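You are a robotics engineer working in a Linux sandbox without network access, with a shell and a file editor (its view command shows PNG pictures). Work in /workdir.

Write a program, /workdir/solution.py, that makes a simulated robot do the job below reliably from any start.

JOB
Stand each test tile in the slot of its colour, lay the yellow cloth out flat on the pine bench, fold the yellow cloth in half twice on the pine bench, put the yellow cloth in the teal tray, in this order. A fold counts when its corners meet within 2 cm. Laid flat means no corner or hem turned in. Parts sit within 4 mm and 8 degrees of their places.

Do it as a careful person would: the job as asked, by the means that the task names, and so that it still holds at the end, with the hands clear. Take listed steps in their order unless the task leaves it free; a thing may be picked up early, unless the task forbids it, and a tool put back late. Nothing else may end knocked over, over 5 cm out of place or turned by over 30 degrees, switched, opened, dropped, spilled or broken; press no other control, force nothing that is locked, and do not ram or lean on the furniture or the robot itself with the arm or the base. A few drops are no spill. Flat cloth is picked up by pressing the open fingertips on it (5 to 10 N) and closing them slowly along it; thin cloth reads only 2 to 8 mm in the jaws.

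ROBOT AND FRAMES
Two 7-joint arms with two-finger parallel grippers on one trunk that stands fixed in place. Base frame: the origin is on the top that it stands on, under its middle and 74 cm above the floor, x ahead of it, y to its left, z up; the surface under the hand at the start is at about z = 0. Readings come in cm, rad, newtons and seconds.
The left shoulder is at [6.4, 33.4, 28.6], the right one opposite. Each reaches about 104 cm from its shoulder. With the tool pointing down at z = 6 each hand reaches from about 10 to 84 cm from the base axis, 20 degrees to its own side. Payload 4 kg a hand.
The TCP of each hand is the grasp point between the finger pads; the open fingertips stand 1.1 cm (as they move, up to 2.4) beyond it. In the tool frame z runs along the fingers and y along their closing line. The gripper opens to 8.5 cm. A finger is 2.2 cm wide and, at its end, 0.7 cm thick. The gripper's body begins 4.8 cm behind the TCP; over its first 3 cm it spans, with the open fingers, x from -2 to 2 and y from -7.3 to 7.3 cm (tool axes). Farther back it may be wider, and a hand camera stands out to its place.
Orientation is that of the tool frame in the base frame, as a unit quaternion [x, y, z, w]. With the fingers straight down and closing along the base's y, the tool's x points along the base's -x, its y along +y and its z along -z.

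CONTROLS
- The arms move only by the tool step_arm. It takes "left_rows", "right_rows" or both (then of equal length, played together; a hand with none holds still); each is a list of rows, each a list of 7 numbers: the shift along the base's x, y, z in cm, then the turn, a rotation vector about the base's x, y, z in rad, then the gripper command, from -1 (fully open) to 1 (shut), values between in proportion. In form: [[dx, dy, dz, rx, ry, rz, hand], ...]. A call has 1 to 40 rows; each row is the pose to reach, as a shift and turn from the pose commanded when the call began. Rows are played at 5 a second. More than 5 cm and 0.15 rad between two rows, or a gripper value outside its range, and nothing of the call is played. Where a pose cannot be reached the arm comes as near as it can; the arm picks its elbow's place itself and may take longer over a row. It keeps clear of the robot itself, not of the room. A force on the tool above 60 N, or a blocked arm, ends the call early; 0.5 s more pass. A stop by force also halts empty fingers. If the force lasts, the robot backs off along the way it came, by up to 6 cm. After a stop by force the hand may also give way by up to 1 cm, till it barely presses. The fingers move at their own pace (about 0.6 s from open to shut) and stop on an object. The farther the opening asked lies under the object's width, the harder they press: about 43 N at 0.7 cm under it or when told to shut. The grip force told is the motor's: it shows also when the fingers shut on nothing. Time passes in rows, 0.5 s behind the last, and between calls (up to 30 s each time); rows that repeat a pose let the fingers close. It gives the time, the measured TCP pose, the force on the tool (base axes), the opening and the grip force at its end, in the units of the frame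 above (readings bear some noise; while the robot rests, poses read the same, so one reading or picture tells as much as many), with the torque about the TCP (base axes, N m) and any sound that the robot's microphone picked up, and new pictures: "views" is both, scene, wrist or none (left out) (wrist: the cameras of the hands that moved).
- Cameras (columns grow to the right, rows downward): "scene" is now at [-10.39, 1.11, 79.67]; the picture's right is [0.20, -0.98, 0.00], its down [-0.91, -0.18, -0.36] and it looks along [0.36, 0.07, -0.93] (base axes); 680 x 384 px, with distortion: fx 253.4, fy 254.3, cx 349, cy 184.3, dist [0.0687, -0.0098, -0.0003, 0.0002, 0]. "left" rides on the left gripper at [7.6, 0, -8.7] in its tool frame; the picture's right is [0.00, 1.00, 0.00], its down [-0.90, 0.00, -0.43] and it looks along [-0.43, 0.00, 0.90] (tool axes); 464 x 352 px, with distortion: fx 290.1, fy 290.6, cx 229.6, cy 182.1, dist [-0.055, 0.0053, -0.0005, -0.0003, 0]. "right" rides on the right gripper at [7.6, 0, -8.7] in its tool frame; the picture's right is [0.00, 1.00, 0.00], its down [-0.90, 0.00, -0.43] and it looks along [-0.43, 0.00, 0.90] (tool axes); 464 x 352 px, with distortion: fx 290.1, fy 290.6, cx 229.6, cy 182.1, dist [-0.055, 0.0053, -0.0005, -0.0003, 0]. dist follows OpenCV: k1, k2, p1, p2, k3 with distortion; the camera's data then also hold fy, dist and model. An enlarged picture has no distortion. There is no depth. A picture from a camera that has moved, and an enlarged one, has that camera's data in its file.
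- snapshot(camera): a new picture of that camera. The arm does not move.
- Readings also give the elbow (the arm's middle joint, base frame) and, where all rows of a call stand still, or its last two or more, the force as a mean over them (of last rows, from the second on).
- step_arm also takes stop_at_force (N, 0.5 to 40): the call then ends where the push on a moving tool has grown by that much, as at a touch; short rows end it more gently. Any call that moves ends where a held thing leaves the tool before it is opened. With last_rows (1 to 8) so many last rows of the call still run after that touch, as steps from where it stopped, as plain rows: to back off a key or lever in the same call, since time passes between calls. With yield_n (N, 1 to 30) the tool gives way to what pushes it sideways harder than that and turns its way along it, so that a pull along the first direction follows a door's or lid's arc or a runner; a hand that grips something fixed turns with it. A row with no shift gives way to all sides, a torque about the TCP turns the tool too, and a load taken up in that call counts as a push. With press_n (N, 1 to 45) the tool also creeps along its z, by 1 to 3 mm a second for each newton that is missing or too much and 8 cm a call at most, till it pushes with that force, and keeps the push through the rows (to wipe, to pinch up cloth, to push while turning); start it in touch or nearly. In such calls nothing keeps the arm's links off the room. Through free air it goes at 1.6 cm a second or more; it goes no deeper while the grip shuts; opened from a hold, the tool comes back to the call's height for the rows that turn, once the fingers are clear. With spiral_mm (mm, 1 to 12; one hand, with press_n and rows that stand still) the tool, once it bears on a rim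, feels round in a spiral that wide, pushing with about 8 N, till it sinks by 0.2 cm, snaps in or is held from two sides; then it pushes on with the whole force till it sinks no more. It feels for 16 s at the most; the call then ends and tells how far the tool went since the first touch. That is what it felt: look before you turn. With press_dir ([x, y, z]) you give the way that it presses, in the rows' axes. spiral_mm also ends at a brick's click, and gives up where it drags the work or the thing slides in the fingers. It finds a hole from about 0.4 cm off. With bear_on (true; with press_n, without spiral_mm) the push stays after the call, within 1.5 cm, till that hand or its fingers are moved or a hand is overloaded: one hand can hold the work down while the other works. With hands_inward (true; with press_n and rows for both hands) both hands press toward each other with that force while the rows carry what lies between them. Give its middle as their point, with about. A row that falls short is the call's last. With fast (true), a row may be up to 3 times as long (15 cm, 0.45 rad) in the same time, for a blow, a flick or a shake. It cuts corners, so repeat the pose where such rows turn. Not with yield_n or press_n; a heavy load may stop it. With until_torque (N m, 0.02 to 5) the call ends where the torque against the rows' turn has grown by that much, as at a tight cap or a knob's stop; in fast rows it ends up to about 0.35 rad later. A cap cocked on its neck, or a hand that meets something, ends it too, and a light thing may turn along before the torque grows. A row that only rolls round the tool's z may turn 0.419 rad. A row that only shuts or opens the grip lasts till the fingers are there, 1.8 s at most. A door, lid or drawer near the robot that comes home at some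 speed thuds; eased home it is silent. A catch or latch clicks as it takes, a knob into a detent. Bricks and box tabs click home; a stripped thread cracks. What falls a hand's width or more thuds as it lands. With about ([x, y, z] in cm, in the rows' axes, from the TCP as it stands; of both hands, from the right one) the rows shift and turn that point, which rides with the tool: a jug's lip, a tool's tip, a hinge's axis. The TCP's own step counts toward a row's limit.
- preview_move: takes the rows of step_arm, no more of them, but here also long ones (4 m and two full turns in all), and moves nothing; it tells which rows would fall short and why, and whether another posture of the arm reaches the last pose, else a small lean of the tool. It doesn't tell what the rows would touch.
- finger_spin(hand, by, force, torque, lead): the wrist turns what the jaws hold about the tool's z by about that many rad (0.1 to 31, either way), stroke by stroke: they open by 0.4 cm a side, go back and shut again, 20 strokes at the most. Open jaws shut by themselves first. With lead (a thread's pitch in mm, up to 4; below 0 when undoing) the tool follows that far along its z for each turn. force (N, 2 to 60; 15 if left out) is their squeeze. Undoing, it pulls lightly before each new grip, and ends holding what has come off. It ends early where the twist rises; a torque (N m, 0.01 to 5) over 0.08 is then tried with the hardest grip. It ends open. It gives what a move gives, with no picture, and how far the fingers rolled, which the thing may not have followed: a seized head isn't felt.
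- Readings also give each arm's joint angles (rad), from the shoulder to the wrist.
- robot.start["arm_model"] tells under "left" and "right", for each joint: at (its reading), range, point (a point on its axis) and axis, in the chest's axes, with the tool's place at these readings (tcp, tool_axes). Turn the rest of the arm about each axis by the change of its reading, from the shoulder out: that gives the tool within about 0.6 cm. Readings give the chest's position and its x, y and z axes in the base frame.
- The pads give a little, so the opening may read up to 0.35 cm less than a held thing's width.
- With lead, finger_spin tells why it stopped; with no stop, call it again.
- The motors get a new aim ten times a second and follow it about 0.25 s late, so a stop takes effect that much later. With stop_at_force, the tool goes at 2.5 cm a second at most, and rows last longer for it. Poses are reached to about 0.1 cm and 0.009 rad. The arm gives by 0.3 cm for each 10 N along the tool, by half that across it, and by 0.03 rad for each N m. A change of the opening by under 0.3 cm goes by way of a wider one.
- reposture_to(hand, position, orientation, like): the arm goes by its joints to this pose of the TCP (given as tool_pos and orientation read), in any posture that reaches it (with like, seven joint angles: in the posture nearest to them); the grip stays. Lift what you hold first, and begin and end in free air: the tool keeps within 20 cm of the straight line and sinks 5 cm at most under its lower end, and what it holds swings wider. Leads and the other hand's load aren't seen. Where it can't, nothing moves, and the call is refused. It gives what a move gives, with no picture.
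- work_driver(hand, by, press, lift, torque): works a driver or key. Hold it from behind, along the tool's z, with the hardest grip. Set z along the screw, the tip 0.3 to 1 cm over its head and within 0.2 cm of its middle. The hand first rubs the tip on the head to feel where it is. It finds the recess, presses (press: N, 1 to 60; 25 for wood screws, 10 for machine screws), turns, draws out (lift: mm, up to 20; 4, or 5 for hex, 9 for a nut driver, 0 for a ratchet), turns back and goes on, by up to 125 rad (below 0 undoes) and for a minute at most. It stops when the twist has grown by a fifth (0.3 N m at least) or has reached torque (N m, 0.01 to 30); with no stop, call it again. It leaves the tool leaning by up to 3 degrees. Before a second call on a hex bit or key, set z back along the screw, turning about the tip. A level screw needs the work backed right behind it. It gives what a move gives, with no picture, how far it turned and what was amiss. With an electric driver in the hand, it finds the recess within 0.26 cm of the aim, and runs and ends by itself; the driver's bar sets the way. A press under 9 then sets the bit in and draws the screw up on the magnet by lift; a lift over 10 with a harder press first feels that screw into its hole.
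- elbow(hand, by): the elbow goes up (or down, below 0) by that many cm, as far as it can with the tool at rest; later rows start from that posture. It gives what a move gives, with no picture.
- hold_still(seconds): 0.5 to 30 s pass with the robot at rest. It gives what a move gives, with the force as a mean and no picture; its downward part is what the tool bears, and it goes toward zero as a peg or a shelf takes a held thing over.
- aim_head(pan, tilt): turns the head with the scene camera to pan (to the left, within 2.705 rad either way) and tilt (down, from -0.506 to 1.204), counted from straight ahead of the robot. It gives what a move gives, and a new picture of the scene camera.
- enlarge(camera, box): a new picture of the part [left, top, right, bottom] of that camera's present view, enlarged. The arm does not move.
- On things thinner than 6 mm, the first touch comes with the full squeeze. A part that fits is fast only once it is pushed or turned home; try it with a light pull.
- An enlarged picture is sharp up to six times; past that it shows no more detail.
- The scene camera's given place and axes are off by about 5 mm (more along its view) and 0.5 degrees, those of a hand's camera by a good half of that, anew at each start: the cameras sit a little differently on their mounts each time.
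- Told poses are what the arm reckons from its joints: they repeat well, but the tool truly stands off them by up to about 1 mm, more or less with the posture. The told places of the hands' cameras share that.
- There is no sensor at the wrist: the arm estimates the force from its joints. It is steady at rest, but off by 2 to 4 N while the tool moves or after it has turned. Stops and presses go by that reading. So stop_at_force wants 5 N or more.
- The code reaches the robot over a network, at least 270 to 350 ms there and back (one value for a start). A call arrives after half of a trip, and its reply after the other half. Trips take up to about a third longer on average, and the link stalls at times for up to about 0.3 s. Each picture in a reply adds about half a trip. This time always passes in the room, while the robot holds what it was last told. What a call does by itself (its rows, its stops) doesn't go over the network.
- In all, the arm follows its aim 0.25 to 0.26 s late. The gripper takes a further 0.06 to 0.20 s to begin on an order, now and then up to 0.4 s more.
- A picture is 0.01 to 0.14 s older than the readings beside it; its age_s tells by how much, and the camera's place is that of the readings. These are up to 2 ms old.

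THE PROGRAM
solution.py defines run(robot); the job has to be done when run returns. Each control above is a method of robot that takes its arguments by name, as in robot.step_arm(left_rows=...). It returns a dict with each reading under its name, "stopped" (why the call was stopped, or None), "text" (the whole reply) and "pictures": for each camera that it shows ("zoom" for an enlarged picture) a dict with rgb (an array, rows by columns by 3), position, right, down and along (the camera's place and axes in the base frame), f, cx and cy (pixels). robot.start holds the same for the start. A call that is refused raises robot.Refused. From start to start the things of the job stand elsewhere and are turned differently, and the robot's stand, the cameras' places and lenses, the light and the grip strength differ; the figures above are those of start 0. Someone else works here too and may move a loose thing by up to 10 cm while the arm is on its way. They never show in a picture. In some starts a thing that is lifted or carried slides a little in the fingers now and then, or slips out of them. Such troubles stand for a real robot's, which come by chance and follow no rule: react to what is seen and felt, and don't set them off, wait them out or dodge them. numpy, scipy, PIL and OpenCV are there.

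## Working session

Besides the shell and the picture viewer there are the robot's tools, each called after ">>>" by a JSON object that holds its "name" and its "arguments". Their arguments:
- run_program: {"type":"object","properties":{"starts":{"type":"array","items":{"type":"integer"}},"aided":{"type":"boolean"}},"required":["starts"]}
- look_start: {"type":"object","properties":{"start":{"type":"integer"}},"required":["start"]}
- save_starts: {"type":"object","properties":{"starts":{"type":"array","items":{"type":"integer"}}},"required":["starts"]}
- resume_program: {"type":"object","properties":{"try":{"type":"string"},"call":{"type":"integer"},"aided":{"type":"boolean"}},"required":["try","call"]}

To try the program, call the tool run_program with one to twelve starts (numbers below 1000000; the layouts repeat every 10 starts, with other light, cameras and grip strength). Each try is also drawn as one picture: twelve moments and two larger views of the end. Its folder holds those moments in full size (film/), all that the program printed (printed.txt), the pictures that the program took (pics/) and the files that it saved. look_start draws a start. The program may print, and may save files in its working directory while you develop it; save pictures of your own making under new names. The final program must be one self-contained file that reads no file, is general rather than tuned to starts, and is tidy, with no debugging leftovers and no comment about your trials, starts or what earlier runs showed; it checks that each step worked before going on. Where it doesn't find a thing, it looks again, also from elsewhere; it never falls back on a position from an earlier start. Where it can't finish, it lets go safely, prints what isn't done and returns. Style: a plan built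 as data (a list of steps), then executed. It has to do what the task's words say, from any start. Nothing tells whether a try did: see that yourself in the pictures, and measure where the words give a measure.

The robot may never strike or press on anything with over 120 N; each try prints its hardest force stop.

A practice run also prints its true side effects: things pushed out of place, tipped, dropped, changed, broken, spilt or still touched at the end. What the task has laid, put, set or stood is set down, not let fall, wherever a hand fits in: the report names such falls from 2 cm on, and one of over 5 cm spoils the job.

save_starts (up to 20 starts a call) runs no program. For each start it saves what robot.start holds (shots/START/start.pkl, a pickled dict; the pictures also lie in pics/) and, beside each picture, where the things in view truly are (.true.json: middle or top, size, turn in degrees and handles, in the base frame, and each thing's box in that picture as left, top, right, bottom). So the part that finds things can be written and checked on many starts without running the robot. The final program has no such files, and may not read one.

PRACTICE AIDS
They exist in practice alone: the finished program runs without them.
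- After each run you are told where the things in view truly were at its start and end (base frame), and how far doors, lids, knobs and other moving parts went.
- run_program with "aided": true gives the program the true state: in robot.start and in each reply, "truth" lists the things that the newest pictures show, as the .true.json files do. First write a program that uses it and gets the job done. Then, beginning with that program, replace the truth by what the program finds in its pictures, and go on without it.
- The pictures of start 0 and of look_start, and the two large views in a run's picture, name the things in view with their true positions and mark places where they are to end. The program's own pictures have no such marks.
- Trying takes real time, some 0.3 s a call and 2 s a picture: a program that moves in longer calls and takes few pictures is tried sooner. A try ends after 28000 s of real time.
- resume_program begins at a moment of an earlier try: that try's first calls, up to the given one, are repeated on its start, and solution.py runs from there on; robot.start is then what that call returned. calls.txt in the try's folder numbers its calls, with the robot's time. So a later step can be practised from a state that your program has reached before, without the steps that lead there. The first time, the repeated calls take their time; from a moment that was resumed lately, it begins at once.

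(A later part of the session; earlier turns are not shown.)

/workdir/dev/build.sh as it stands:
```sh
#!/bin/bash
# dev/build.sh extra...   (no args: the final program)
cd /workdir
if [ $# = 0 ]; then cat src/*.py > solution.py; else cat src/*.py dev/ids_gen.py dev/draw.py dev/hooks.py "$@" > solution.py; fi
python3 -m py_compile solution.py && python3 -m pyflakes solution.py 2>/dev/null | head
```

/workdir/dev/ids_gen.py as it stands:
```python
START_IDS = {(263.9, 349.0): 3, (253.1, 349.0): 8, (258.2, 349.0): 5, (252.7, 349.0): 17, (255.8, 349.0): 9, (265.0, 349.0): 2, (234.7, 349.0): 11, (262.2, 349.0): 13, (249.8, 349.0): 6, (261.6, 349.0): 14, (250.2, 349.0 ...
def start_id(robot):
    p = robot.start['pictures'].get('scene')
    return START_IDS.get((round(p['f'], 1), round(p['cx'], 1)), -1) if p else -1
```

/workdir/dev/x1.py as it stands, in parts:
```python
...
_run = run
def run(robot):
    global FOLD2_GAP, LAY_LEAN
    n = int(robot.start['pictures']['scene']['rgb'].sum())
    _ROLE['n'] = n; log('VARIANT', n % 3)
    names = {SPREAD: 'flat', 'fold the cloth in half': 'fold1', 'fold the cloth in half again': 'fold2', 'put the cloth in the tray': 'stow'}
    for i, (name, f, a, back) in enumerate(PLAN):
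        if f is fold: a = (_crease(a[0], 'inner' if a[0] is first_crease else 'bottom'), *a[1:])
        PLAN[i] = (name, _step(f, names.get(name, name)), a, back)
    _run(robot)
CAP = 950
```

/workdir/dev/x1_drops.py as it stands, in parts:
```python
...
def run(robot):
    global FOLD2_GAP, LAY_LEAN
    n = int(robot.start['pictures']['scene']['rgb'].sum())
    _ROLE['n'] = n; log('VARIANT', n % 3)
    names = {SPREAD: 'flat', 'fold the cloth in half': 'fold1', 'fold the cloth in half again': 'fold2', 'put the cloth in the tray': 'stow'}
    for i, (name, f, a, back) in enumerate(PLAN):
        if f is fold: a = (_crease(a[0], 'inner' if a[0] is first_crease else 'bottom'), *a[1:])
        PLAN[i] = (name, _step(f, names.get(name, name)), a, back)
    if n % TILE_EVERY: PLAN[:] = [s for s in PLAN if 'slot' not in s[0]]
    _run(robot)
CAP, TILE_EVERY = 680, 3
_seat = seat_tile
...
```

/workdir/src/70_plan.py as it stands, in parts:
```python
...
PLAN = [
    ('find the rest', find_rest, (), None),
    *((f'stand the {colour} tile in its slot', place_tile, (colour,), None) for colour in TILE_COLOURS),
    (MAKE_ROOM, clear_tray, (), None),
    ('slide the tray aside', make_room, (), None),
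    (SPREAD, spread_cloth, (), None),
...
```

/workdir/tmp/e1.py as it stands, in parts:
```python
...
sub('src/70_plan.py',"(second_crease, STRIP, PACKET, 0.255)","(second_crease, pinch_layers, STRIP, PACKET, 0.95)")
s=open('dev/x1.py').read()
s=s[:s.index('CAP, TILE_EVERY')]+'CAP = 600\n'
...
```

```bash
cd /workdir; cat src/60_cloth.py src/70_plan.py
```

```text
# ---------------------------------------------------------------- spreading the cloth

PINCH_GAP, RELEASE_Z, HEAP_X, MOST_LAYS = 4.0, 2.5, 25.0, 30
BOTH_LAYERS, LEFT_SHUT_Z = (0.23, 0.75), 0.8
LAY_X = {1: (18.0, 50.5), -1: (55.0, 23.0)}


def holds(rig, hands):
    return all(rig.gap(hand) > 0.1 for hand in hands)


def gather(rig, grips, force, steps, until=None, shifts=None, **options):
    """Press the open fingertips on the cloth and close them along it, so that a ridge stands up between them."""
    until, shifts = until or dict.fromkeys(grips, 0.0), shifts or dict.fromkeys(grips, np.zeros(2))
    low = {hand: altered(p, z=p[2] + 0.6 - tip_shortfall(p[6]) + length(p[4:6])) for hand, p in grips.items()}
    if not rig.move(low, step=2.5):
        return False
    shares = np.r_[np.zeros(5), np.linspace(0, 1, steps + 1)]
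    rig.press({hand: [altered(p, xy=p[:2] + shifts[hand] * share, gap=p[6] + (until[hand] - p[6]) * share)
                      for share in shares] for hand, p in low.items()}, force, **options)
    return True


def raise_ridge(rig, hands):
    """Lift the shut fingers a little; tell whether they hold cloth."""
    rig.move({hand: [altered(rig.aim[hand], z=rig.aim[hand][2] + rise, gap=0) for rise in (0.05, 0.1, 0.15, 0.8, 2.2)]
              for hand in hands}, despite_loss=True)
    return holds(rig, hands)


def pinch(rig, grips, force=9, steps=10, shifts=None):
    return gather(rig, grips, force, steps, shifts=shifts) and raise_ridge(rig, grips)


def pinch_layers(rig, grips):
    """Pinch two layers: gather them half way, then shut without bearing down, so that their ridges nest.

    The right hand is at the open side; its opening tells whether it holds both ridges, unpleated."""
    half_way = {'left': 1.6, 'right': 3.0}
    if not gather(rig, grips, 8, 7, until=half_way, press_dir=[0, 0, -1]):
        return False
    for path in (((0.55, 3.0), (0.55, 2.3), (0.55, 1.6), (0.55, 1.0)), ((0.85, 1.0), (0.85, 1.0), (0.85, 0))):
        rig.move({hand: [altered(rig.aim[hand], z=z if hand == 'right' else LEFT_SHUT_Z, gap=min(gap, half_way[hand]))
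                         for z, gap in path] for hand in HANDS}, despite_loss=True)
    return raise_ridge(rig, grips) and BOTH_LAYERS[0] < rig.gap('right') < BOTH_LAYERS[1]


def unpinch(job, grips):
    """Undo a pinch: press the fingertips on the cloth again and open them along it."""
    rig = job.rig
    if rig.move({hand: altered(rig.aim[hand], z=0.6 + length(rig.aim[hand][4:6])) for hand in grips}, step=1.5, despite_loss=True):
        rig.press({hand: [altered(rig.aim[hand], gap=(p[6] + 1) * share) for share in np.r_[np.zeros(4), np.linspace(0, 1, 8)]]
                   for hand, p in grips.items()}, 8)
    job.let_go(grips)


def scoop(rig, grips, outward):
    """Close the outer fingers on a folded edge and rise with it, so that it stands up in the jaws."""
    def stage(p, closed, rise):
        return altered(p, xy=p[:2] - outward * p[6] * closed / 2, z=p[2] + rise, gap=p[6] * (1 - closed))

    if not rig.move(grips, step=2.5):
        return False
    path = ((0.11, 0), (0.22, 0), (0.33, 0.05), (0.44, 0.25), (0.55, 0.6), (0.66, 0.9), (0.77, 0.9), (0.77, 0.9),
            (0.77, 0.5), (0.77, 0.2), (0.88, 0.2), (1, 0.2), (1, 0.2))
    rig.move({hand: [stage(p, *step) for step in path] for hand, p in grips.items()}, despite_loss=True)
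    return holds(rig, grips)


def take(job, patch, grips, slack, grasp=pinch, **options):
    """Hover over the grips and, if the cloth still lies there, pinch it; tell whether the hands hold it."""
    if not job.hover(grips, patch, slack):
        return False
    if grasp(job.rig, grips, **options):
        return True
    unpinch(job, grips)
    return False


def ways_through(stations):
    return {hand: [eased(hand, station[hand]) for station in stations] for hand in stations[0]}


def carry(rig, stations, step=4.0, **options):
    """Move the holding hands through stations, each a pose for every one of them."""
    return rig.move(ways_through(stations), step=step, despite_loss=True, **options)


def swing(start, end, heights):
    """Stations that turn and shift a pair of hands together from start to end."""
    (a, b), (c, d) = ([poses[hand][:2] for hand in HANDS] for poses in (start, end))
    stations = []
    for share, z in zip(np.linspace(0, 1, len(heights)), heights):
        half = toward(heading(a - b) + share * wrap(heading(c - d) - heading(a - b))) / 2
        half *= length(a - b) + share * (length(c - d) - length(a - b))
        middle = (a + b + share * (c + d - a - b)) / 2
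        stations.append({hand: altered(start[hand] + share * (end[hand] - start[hand]), middle + side * half, z)
                         for side, hand in zip((1, -1), HANDS)})
    return stations


def set_down(rig, hands, way, outward):
    """Lower the held ridges to the bench and open the fingers outward, so that no corner turns under."""
    rig.move({hand: altered(rig.aim[hand], xy=rig.aim[hand][:2] + way, z=0.4 + length(rig.aim[hand][4:6]))
              for hand in hands}, step=1.0, despite_loss=True)
    ways = {}
    for hand in hands:
        now, closing = rig.aim[hand], across(toward(rig.aim[hand][3]))
        shift = 2.7 * closing * np.sign(closing @ outward[hand])
        ways[hand] = [altered(now, xy=now[:2] + shift * share, z=now[2] + up, gap=5.5 * share)
                      for share, up in ((0.25, 0), (0.5, 0), (0.75, 0), (1, 0), (1, 0), (1, 0), (1, 4))]
    rig.move(ways)


def grip_options(hand, xy, closing, gap, lean=(0, 0)):
    """Poses that close along a direction, as (cost, pose); they lean across that direction only."""
    options, side = [], across(closing)
    for half_turns in range(-3, 4):
        p = pose(xy, 0, heading(side) + half_turns * PI, side * (side @ lean), gap)
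        if abs(p[3] - easy_yaw(hand, xy)) < PI:
            p = eased(hand, p, side, 0.4)
            options.append((strain(hand, p) + 2 * length(p[4:6]), p))
    return options


def footing(cloth, spot, closing):
    """The place nearest to the spot at which both fingertips stand on the cloth, or None."""
    places = spot + np.mgrid[-6:6:0.2, -6:6:0.2].reshape(2, -1).T
    tips = [closing * side * PINCH_GAP / 2 + across(closing) * end * 0.8 for side in (1, -1) for end in (1, -1)]
    places = places[np.all([cloth.depth(places + tip) > 0.85 for tip in tips], 0)]
    return places[np.linalg.norm(places - spot, axis=1).argmin()] if len(places) else None


def grips_near(job, cloth, hand, spot, closings, lean=(0, 0)):
    """Grips of a hand near a spot of the cloth, as (cost, pose)."""
    return [(cost + 0.5 * length(place - spot) + job.hindrance(p) + 0.15 * abs(p[3] - job.rig.aim[hand][3]), p)
            for closing in closings if (place := footing(cloth, spot, closing)) is not None
            for cost, p in grip_options(hand, place, closing, PINCH_GAP, lean)]


def splay(span):
    """How far two hands lean apart to hold this near together."""
    return np.interp(span, [9, 14], [0.22, 0])


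class Hold:
    """A grip of both hands on the cloth, and the way along x in which they lay it out."""

    def __init__(self, job, cloth, grips, taut):
        left, right = (grips[hand][:2] for hand in HANDS)
        self.grips, self.taut, self.line, self.span = grips, taut, unit(left - right), length(left - right)
        self.turn, self.y = wrap(PI / 2 - heading(self.line)), job.place[1]
        self.way = 1 if (cloth.middle - right) @ across(self.line) > -1.5 else -1
        self.hang = SIDE if taut else SIDE + 4.5

    def shifts(self):
        """How the hands move while they close, so that they do not pull against each other."""
        return {hand: -side * self.line * abs(across(toward(self.grips[hand][3])) @ self.line) * PINCH_GAP / 2
                for side, hand in zip((1, -1), HANDS)}

    def laying(self, span):
        """The stations from the cloth hanging to its lying on the bench."""
        return [{hand: pose([np.interp(share, [0, 1], LAY_X[self.way]), self.y] + OUTWARD[hand] * min(span, widest) / 2,
                            z, grip[3] + self.turn, [self.way * lean, 0] + OUTWARD[hand] * splay(span))
                 for hand, grip in self.grips.items()}
                for share, z, lean, widest in ((0, self.hang, 0.45, LANE), (0.45, self.hang / 2 + 1, 0.35, LANE),
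                                               (0.9, RELEASE_Z + 0.5, 0.05, LANE - 13), (1, RELEASE_Z, 0, LANE - 16))]

    def lifting(self, held, span):
        return swing(held, self.laying(span)[0], (9, 18, self.hang - 4, self.hang))

    def feasible(self, rig):
        held = {hand: altered(self.grips[hand], xy=self.grips[hand][:2] + shift) for hand, shift in self.shifts().items()}
        span = length(held['left'][:2] - held['right'][:2])
        ways = ways_through([held, *self.lifting(held, span), *self.laying(span)[1:]])
        if min(map(clearance, ways['left'], ways['right'])) < 0.6:
            return False
        return rig.reaches({hand: [altered(rig.aim[hand], z=max(rig.aim[hand][2], TRAVEL_Z)), altered(way[0], z=TRAVEL_Z),
                                   altered(way[0], z=1), *way[1:]] for hand, way in ways.items()})


def holds_at(job, cloth, marks, straight):
    """The holds at two landmarks that suit the arms, easiest first."""
    found = []
    for left, right in (marks, marks[::-1]):
        line, span = unit(left.at - right.at), length(left.at - right.at) - 4
        turn, taut = wrap(PI / 2 - heading(line)), straight and span > 21
        if abs(turn) > 2:
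            continue
        choices = []
        for side, hand, mark in zip((1, -1), HANDS, (left, right)):
            closings = [mark.forward, mark.backward] + ([line, across(line)] if mark.trueness < 0.6 else [])
            choices.append([])
            for cost, p in grips_near(job, cloth, hand, mark.at, closings, side * line * splay(span)):
                end = pose(job.place + OUTWARD[hand] * (SIDE - 4 if straight else SIDE + 2) / 2, RELEASE_Z, p[3] + turn)
                cost += strain(hand, eased(hand, end)) + job.hindrance(end) + 3 * abs(toward(p[3]) @ line) * mark.trueness
                choices[-1].append((cost, p))
        for (left_cost, left_grip), (right_cost, right_grip) in itertools.product(*choices):
            hold = Hold(job, cloth, {'left': left_grip, 'right': right_grip}, taut)
            cost = left_cost + right_cost + 0.5 * abs(turn)
            if cost < 14:
                found.append((cost + crowding(left_grip, right_grip) + crowding(*hold.laying(hold.span)[-1].values()), hold))
    return [hold for cost, hold in sorted(found, key=lambda hold: hold[0]) if cost < 14]


def plan_hold(job, cloth, doubtful):
    """The most promising hold that the arms can reach, or None."""
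    for merit, straight, *marks in pairs_of(cloth, doubtful)[:8]:
        for hold in holds_at(job, cloth, marks, straight > 0.6)[:2] if merit > 0.8 else []:
            if hold.feasible(job.rig):
                return hold
    return None


def lay_by_hold(rig, hold):
    """Lift the cloth, draw it taut between the hands and lay it down by dragging it along x."""
    held = {hand: rig.aim[hand] for hand in HANDS}
    span = length(held['left'][:2] - held['right'][:2])
    if carry(rig, hold.lifting(held, span)) and not hold.taut and holds(rig, HANDS):
        span = max(span, SIDE + 5)
        if not carry(rig, hold.laying(span)[:1], step=0.3, stop_at_force=6):
            span = abs(rig.aim['left'][1] - rig.aim['right'][1]) - 0.8
    carry(rig, hold.laying(span), step=2.6)
    way = np.array([hold.way, 0])
    set_down(rig, HANDS, way, {hand: way + OUTWARD[hand] for hand in HANDS})


def plan_point(job, cloth, spot, closings):
    """The easiest grip of the right hand near a spot, or else in the middle of the cloth."""
    options = (grips_near(job, cloth, 'right', spot, closings)
               or grips_near(job, cloth, 'right', cloth.deepest(), [toward(angle) for angle in np.arange(4) * PI / 4]))
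    if not options:
        raise Trouble('there is no place on the cloth for the fingertips')
    return {'right': min(options, key=lambda option: option[0] + 0.5 * abs(option[1][3] - PI))[1]}


def lay_by_point(job, y):
    """Let the cloth hang from the right hand and drag it out along y, so that a corner trails."""
    rig, held = job.rig, job.rig.aim['right']
    stations = [{'right': pose((HEAP_X, y + on), z, held[3], (0.4 * lean, -lean))}
                for on, z, lean in ((10, 32, 0.3), (23, 38, 0.45), (3, 19, 0.3), (-13, RELEASE_Z + 0.5, 0), (-16, RELEASE_Z, 0))]
    rig.move({'left': job.aside('left', y + 15)})
    carry(rig, [{'right': altered(held, z=18)}] + stations[:2])
    carry(rig, stations[2:], step=2.8)
    set_down(rig, ['right'], OUTWARD['right'], OUTWARD)
    job.last_seen['cloth'] = np.array([HEAP_X, y])


def clear_tray(job):
    """Where the cloth reaches to the tray, lift that part over the rim and lay the cloth aside."""
    for _ in range(5):
        cloth = job.find('cloth')
        tray = Patch(cloth.picture, 'teal', cloth.middle, TRAY_RIM_Z / 2)
        if tray.area < 30 or (apart := cdist(cloth.outline, tray.outline).min(1)).min() > 2:
            return
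        tip = cloth.outline[apart.argmin()]
        away = unit(cloth.middle - tip)
        grips = plan_point(job, cloth, tip + 4.2 * away, [across(away)])
        if take(job, cloth, grips, 2.0, steps=7):
            carry(job.rig, [{'right': altered(grips['right'], xy=tip + away * on, z=z, gap=0)}
                            for on, z in ((2, 3.5), (-1, 6), (-1.5, 12), (4, 14))], step=1.8)
            lay_by_point(job, cloth.middle[1] + 2)
    raise Trouble('the cloth does not come clear of the tray')


def drag(job, cloth, spots, ends, steps):
    """Press the shut fingertips on two spots of the cloth and draw them along the bench to their ends."""
    rig, tips = job.rig, {hand: eased(hand, pose(spots[hand], 0, PI)) for hand in HANDS}
    ends = {hand: eased(hand, altered(tips[hand], xy=ends[hand])) for hand in HANDS}
    if job.hover(tips, cloth, 1.0) and rig.move({hand: altered(p, z=0.6 + length(p[4:6])) for hand, p in tips.items()}, step=2.5):
        shares = np.r_[np.zeros(5), np.linspace(0, 1, steps), 1]
        rig.press({hand: [altered(p + share * (ends[hand] - p), z=rig.aim[hand][2]) for share in shares]
                   for hand, p in tips.items()}, 7, press_dir=[0, 0, -1])
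    rig.move({hand: altered(rig.aim[hand], z=HOVER_Z) for hand in HANDS})


def tug(job, cloth, way):
    """Draw the cloth smooth by the two corners that face this way along x."""
    middle, axis, sizes = cloth.rectangle()
    inner = cloth.origin + np.argwhere(cloth.depths > 1.25)[:, ::-1] * cloth.CELL
    reach = np.clip(way * (WORK_X - 3 - middle[0]) + 3, 3, 8)
    front = middle + way * axis * (sizes[0] / 2 - 1.5 + reach)
    front[1] += np.clip(job.place[1] - front[1], -0.4 * reach, 0.4 * reach)
    line = across(toward(heading(axis) - np.clip(heading(axis), -0.02 * reach, 0.02 * reach)))
    spots, ends = {}, {}
    for side, hand in zip((1, -1), HANDS):
        spots[hand] = inner[(inner @ (way * axis + side * across(axis))).argmax()]
        ends[hand] = front + side * line * (SIDE / 2 - 0.8)
        ends[hand][1] = np.clip(ends[hand][1], job.place[1] - LANE / 2 + 3, job.place[1] + LANE / 2 - 3)
    drag(job, cloth, spots, ends, int(reach / 0.7) + 3)


def grip_across(job, cloth, spot, outward, gap):
    """The hand that best closes across an edge of the cloth at a spot, and its pose."""
    return min(((cost + strain(hand, altered(p, lean=p[4:6] - 0.6 * outward)) + job.hindrance(p)
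                 - 0.1 * (spot - cloth.middle) @ OUTWARD[hand], hand, p)
                for hand in HANDS for cost, p in grip_options(hand, spot, outward, gap)), key=lambda option: option[0])[1:]


def opening(start, outward, width, tilt):
    """Poses in which the inner fingertip stays and the outer one, lifted by the tilt, moves outward."""
    return [altered(start, start[:2] + outward * gap / 2, start[2] - tip_shortfall(gap), gap=gap,
                    lean=start[4:6] - outward * tilt / (gap + 2)) for gap in np.r_[np.zeros(4), np.linspace(0, width, 9), width]]


def stroke(job, cloth, edge, outward, depth):
    """Pin the cloth with one fingertip and glide out over it with the other, to open a flap that lies on top."""
    inside = min(depth + 2.6, 5.5)
    hand, grip = grip_across(job, cloth, edge - inside * outward, outward, 0)
    path = opening(altered(grip, z=length(grip[4:6]) + 0.5), outward, min(inside + depth, 8), 0.35)
    if job.hover({hand: grip}, cloth, 1.0) and job.rig.move({hand: path[0]}, step=2.5):
        job.rig.press({hand: path}, 7, press_dir=[0, 0, -1])
    job.let_go([hand])


def untuck(job, cloth, edge, outward, depth):
    """Stand up an edge that is turned under, swing its flap out and draw it flat."""
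    rig, (hand, grip) = job.rig, grip_across(job, cloth, edge - 0.8 * outward, outward, 3.0)
    floor = length(grip[4:6])

    def station(out, z, lean=0.0):
        return altered(grip, edge + out * outward, floor + z, lean=grip[4:6] + lean * outward, gap=0)

    if job.hover({hand: grip}, cloth, 1.0) and scoop(rig, {hand: altered(grip, z=floor + 0.1)}, outward):
        swinging = [station(-2.3, 2.2), station(-2.3, 2.2, -0.6), station(-3, 1, -0.6), station(-4, 0.6, -0.6), station(-4.3, 0.4)]
        if any(rig.move({hand: way}, step=0.9, despite_loss=True) for way in (swinging, swinging[-1])):
            rig.press({hand: opening(swinging[-1], outward, min(depth + 2.8, 5.5), 0.05)}, 8)
    job.let_go([hand])


# The touches that follow a lay, each with the share of the cloth that has to lie open for it.
TOUCHES = ((tug, 0.74), (tug, 0.76), (stroke, 0.83), (tug, 0.84), (untuck, 0.84), (tug, 0.84), (stroke, 0.86), (untuck, 0.88),
           (tug, 0.86), (stroke, 0.9), (tug, 0.9), (untuck, 0.92), (tug, 0.9), (tug, 0.94))


def smooth(job, cloth, way):
    """Touch up a cloth that lies nearly open; give it as it then lies."""
    tried = []
    for touch, least in TOUCHES:
        if lies_flat(cloth, job.leeway) or cloth.area < least * SIDE ** 2:
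            break
        tuck = tuck_of(cloth, tried) if touch is not tug else None
        if tuck and tuck[0][0] < BENCH_EDGE_X - 2.5:
            touch(job, cloth, *tuck)
            tried, way = tried + [tuck[0]] * (touch is untuck), 1 if tuck[0][0] > cloth.middle[0] else -1
        else:
            way = -way if (way * (cloth.outline[:, 0] - WORK_X + 5)).max() > 19 else way
            tug(job, cloth, way)
            way = -way
        job.leeway = min(job.leeway + 0.02, 0.3)
        cloth = job.find('cloth')
    return cloth


def spread_cloth(job):
    """Lay the cloth out by the best hold that shows and smooth it, until it lies flat."""
    doubtful, areas, way, job.leeway = [], [], 1, 0.0
    for _ in range(MOST_LAYS):
        cloth = job.find('cloth')
        if way:
            cloth, way = smooth(job, cloth, way), 0
        if lies_flat(cloth, job.leeway):
            return
        areas.append(cloth.area / SIDE ** 2)
        stuck = len(areas) > 4 and max(areas[-4:]) < min(0.6, areas[-5] + 0.03)
        hold = None if stuck else plan_hold(job, cloth, doubtful)
        slack = 1.5 if areas[-1] > 0.6 else 3.0
        if hold:
            grips = hold.grips
        else:
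            corner = max(corners_of(cloth), key=lambda mark: mark.trueness - sum(length(mark.at - spot) < 6 for spot in doubtful))
            grips, areas = plan_point(job, cloth, corner.at, [corner.forward, corner.backward]), []
        if not take(job, cloth, grips, slack, force=8, steps=6, shifts=hold and hold.shifts()):
            doubtful += [grip[:2] for grip in grips.values()]
            continue
        if hold:
            lay_by_hold(job.rig, hold)
            job.last_seen['cloth'], way = job.place + [4 * hold.way - 3, 0], hold.way
        else:
            lay_by_point(job, job.place[1])
        doubtful = [job.rig.aim[hand][:2] for hand in grips]
    raise Trouble('the cloth does not come to lie flat')



def square_up(job):
    """Stretch the shorter diagonal of the flat cloth, since the halves of a skewed cloth do not meet."""
    for _ in range(3):
        cloth = job.find('cloth')
        tips = Quadrangle(cloth).tips
        diagonals = np.linalg.norm(tips[:2] - tips[2:], axis=1)
        if np.ptp(diagonals) < 0.45:
            return
        left, right = tips[diagonals.argmin()::2]
        way = unit(left - right)
        spots = {'left': left - 3 * way, 'right': right + 3 * way}
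        pull = (0.22 * np.ptp(diagonals) + 0.15) * way
        drag(job, cloth, spots, {'left': spots['left'] + pull, 'right': spots['right'] - pull}, 5)
# ---------------------------------------------------------------- the plan

MAKE_ROOM, SPREAD = 'free the cloth from the tray', 'lay the cloth out flat'
# Each step: what it does, its action and arguments, and the step to go back to if the cloth ends askew.
PLAN = [
    ('find the rest', find_rest, (), None),
    *((f'stand the {colour} tile in its slot', place_tile, (colour,), None) for colour in TILE_COLOURS),
    (MAKE_ROOM, clear_tray, (), None),
    ('slide the tray aside', make_room, (), None),
    (SPREAD, spread_cloth, (), None),
    ('draw the cloth square', square_up, (), None),
    ('fold the cloth in half', fold, (first_crease, pinch, WHOLE, STRIP, 0.8), SPREAD),
    ('fold the cloth in half again', fold, (second_crease, pinch_layers, STRIP, PACKET, 0.95), SPREAD),
    ('slide the tray back', return_tray, (), None),
    ('put the cloth in the tray', stow, (), MAKE_ROOM),
]
MOST_SETBACKS = 5


def withdraw(job):
    """Open the hands and take them up and apart."""
    job.let_go(HANDS)
    job.rig.part()


def run(robot):
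    job, names, index, setbacks = Job(robot), [step[0] for step in PLAN], 0, 0
    while index < len(PLAN):
        name, action, arguments, back_to = PLAN[index]
        try:
            action(job, *arguments)
            index += 1
        except (Trouble, robot.Refused) as trouble:
            print(f'Could not {name}: {trouble}.')
            setbacks += 1
            if setbacks > MOST_SETBACKS or not isinstance(trouble, (Askew, robot.Refused)):
                break
            withdraw(job)
            if isinstance(trouble, Askew):
                index = names.index(back_to)
    withdraw(job)
    print('Not done: ' + '; '.join(names[index:]) + '.' if index < len(PLAN) else 'The job is done.')
```

```bash
cd /workdir; cat src/65_fold.py
```

```text
# ---------------------------------------------------------------- folding and stowing

FOLD1_WAY, AHEAD = toward(np.radians(50)), np.array([1.0, 0])
PACKET_X, RUNWAY, LAY_LEAN = 27.0, 19.0, 0.6
SCOOP_GAP, SCOOP_DEPTH = 3.0, 2.4
FOLD1_GAP, FOLD2_GAP, FOLD2_INSET, RIDGE = 4.5, 5.2, 2.3, 2.2
WHOLE, STRIP, PACKET = np.array([SIDE, SIDE]), np.array([SIDE / 2, SIDE]), np.array([SIDE / 2, SIDE / 2])


def release(rig, way):
    """Open the fingers a little and move on, so that the upper one strokes the held ridge down."""
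    path = ((0, 0.1, 0.6, 0), (0.1, 0.3, 1.6, 0), (0.2, 0.35, 1.6, 0), (0.5, 0.35, 1.6, 0), (1.3, 0.25, 1.6, 0.1),
            (2.2, 0.1, 1.6, 0.2), (3.2, 0.1, 1.6, 0.3), (4, 0.3, 1.6, 0.3), (4.5, 5, 1.6, 0.3))
    rig.move({hand: [altered(p, xy=p[:2] + way * on, z=p[2] + up, lean=p[4:6] - way * back, gap=gap)
                     for on, up, gap, back in path] for hand, p in rig.aim.items()}, despite_loss=True)


def lay_by_crease(rig, end, way, drop):
    """Lift a held crease until the cloth hangs by drop, then drag it down along way to the poses end.

    The hems meet the bench at a shallow slope, so that both of them trail. The wrists lean ahead,
    so that both halves leave the fingers straight and come out equally long."""
    def station(back, z):
        lean = LAY_LEAN * unit(way + AHEAD * np.interp(end['right'][0] - way[0] * back, [15, 33], [1, 0]))
        return {hand: altered(p, xy=p[:2] - way * back, z=z, lean=p[4:6] + lean) for hand, p in end.items()}

    held = {hand: rig.aim[hand] for hand in HANDS}
    lifting = [{hand: altered(p, z=drop * 0.7) for hand, p in held.items()}, *swing(held, station(RUNWAY, 0), [drop + 3.5] * 4)]
    laying = [station(RUNWAY - on, z) for on, z in ((0, drop + 0.6), (2.5, drop - 0.2), (7.5, drop - 1.3), (10, drop - 3.5),
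                                                    (RUNWAY - 1.5, end['right'][2] + 0.8), (RUNWAY, end['right'][2]))]
    arrived = carry(rig, lifting, step=2.5) and carry(rig, laying, step=1.3) and holds(rig, HANDS)
    release(rig, way)
    return arrived


def turned(grips, turn, middle, z):
    """The shut grips, turned together about their middle and put with it at a new place."""
    centre, matrix = np.mean([p[:2] for p in grips.values()], 0), np.c_[toward(turn), across(toward(turn))]
    return {hand: altered(p, middle + matrix @ (p[:2] - centre), z, p[3] + turn, matrix @ p[4:6], 0)
            for hand, p in grips.items()}


def first_crease(job, cloth):
    """Grips at the middles of the side hems; the strip is laid aslant, where both arms reach across it."""
    shape, side = Quadrangle(cloth), across(cloth.rectangle()[1])
    ends = {'left': shape.edge(side)[0], 'right': shape.edge(-side)[0]}
    side = unit(ends['left'] - ends['right'])
    grips = {hand: eased(hand, pose(ends[hand] - sign * side * 1.9, 0, heading(side), gap=FOLD1_GAP), side, 0.3)
             for sign, hand in zip((1, -1), HANDS)}
    return grips, -across(side), FOLD1_WAY, job.place + [0, 3]


def second_crease(job, cloth):
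    """Grips across the strip; the hand at its open side stands upright to gather both layers."""
    hem, side = Quadrangle(cloth).edge(-FOLD1_WAY)
    grips = {'left': pose(hem + side * (cloth.rectangle()[2].min() - 1.9), 0, heading(side) + PI, side * 0.35, FOLD1_GAP),
             'right': pose(hem + side * FOLD2_INSET, 0, heading(side), gap=FOLD2_GAP)}
    return grips, -across(side), AHEAD, np.array([max(PACKET_X, job.tray_home[0] - 20), job.tray_home[1] + 1])


def expect(cloth, sizes, slack=0.0):
    if not has_shape(cloth, sizes, slack):
        raise Askew('the cloth does not lie square')
    return cloth


def fold(job, crease, grasp, before, after, lay_z):
    """Fold the cloth in half by lifting its middle line and laying it down again."""
    for attempt in range(5):
        cloth = expect(job.find('cloth'), before, 0.15)
        grips, axis, way, place = crease(job, cloth)
        if take(job, cloth, grips, 1.0 + 0.2 * attempt, grasp):
            end = turned(grips, wrap(heading(way) - heading(axis)), place + way * (SIDE / 4 - RIDGE), lay_z)
            job.last_seen['cloth'] = place
            if not lay_by_crease(job.rig, end, way, SIDE / 2 - RIDGE):
                raise Askew('the cloth slipped while it was folded')
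            return expect(job.find('cloth'), after)
    raise Askew('the fingers do not get hold of the cloth')


def draw_into_tray(rig, goal, way, turn):
    """Raise the held edge, draw the cloth in over the near rim and set it down at the far one."""
    held = {hand: rig.aim[hand] for hand in HANDS}
    end = turned(held, turn, goal + way * (SIDE / 4 - SCOOP_DEPTH), 1.6)
    stations = [{hand: altered(held[hand] + share * (end[hand] - held[hand]), z=z) for hand in HANDS}
                for share, z in ((0.03, 3.5), (0.12, 6), (0.5, 7), (0.8, 5), (1, 2.6), (1, 1.6))]
    arrived = carry(rig, stations, step=1.3) and holds(rig, HANDS)
    opened = {hand: altered(rig.aim[hand], gap=2.4) for hand in HANDS}
    rig.move({hand: [p, p, p, altered(p, xy=p[:2] + 0.5 * way, z=3), altered(p, xy=p[:2] + 2 * way, z=HOVER_Z)]
              for hand, p in opened.items()})
    return arrived


def stow(job):
    """Take the folded cloth by its last crease and draw it into the tray."""
    for attempt, (z, tilt) in enumerate(((0.4, 0.2), (0.25, 0.08), (0.15, 0.02), (0.25, 0.08), (0.1, 0))):
        goal, way, _ = job.find('tray').rectangle()
        cloth = expect(job.find('cloth'), PACKET, 0.3)
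        if ((goal - cloth.outline) @ way).min() < TRAY_HALF + FINGER_ROOM - 0.7:
            raise Askew('there is no room for a finger between the cloth and the tray')
        middle, axis, sizes = cloth.rectangle()
        side, crease, half = across(axis), middle + axis * (sizes[0] / 2 - SCOOP_DEPTH + SCOOP_GAP / 2), sizes[1] / 2
        grips = {'left': pose(crease + side * (half - 2), z + 0.25, heading(side) + PI, side * 0.3 + axis * tilt, SCOOP_GAP),
                 'right': pose(crease - side * (half - 2), z, heading(side), axis * tilt - side * 0.05, SCOOP_GAP)}
        if not job.hover(grips, cloth, 1.8 + 0.4 * attempt):
            continue
        if not scoop(job.rig, grips, axis):
            job.let_go(HANDS)
            continue
        job.last_seen['cloth'] = goal
        if not draw_into_tray(job.rig, goal, way, heading(way) - heading(axis)):
            raise Askew('the cloth slipped on its way to the tray')
        cloth = expect(job.find('cloth'), PACKET, 0.5)
        goal, way, _ = Patch(cloth.picture, 'teal', goal, TRAY_RIM_Z).rectangle()
        if np.abs((cloth.outline - goal) @ np.c_[way, across(way)]).max() > TRAY_HALF:
            raise Askew('the cloth does not lie within the tray')
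        return
    raise Askew('the fingers do not get hold of the folded cloth')
```

```bash
cd /workdir; python3 - <<'E'
s=open('dev/x1.py').read()
s=s.replace("    _run(robot)\nCAP = 950","    PLAN[:] = [s for s in PLAN if 'slot' not in s[0]]\n    _run(robot)\nCAP = 620")
open('dev/x1.py','w').write(s)
E
tail -5 dev/x1.py; dev/build.sh dev/x1.py
```

```text
        if f is fold: a = (_crease(a[0], 'inner' if a[0] is first_crease else 'bottom'), *a[1:])
        PLAN[i] = (name, _step(f, names.get(name, name)), a, back)
    PLAN[:] = [s for s in PLAN if 'slot' not in s[0]]
    _run(robot)
CAP = 620
```

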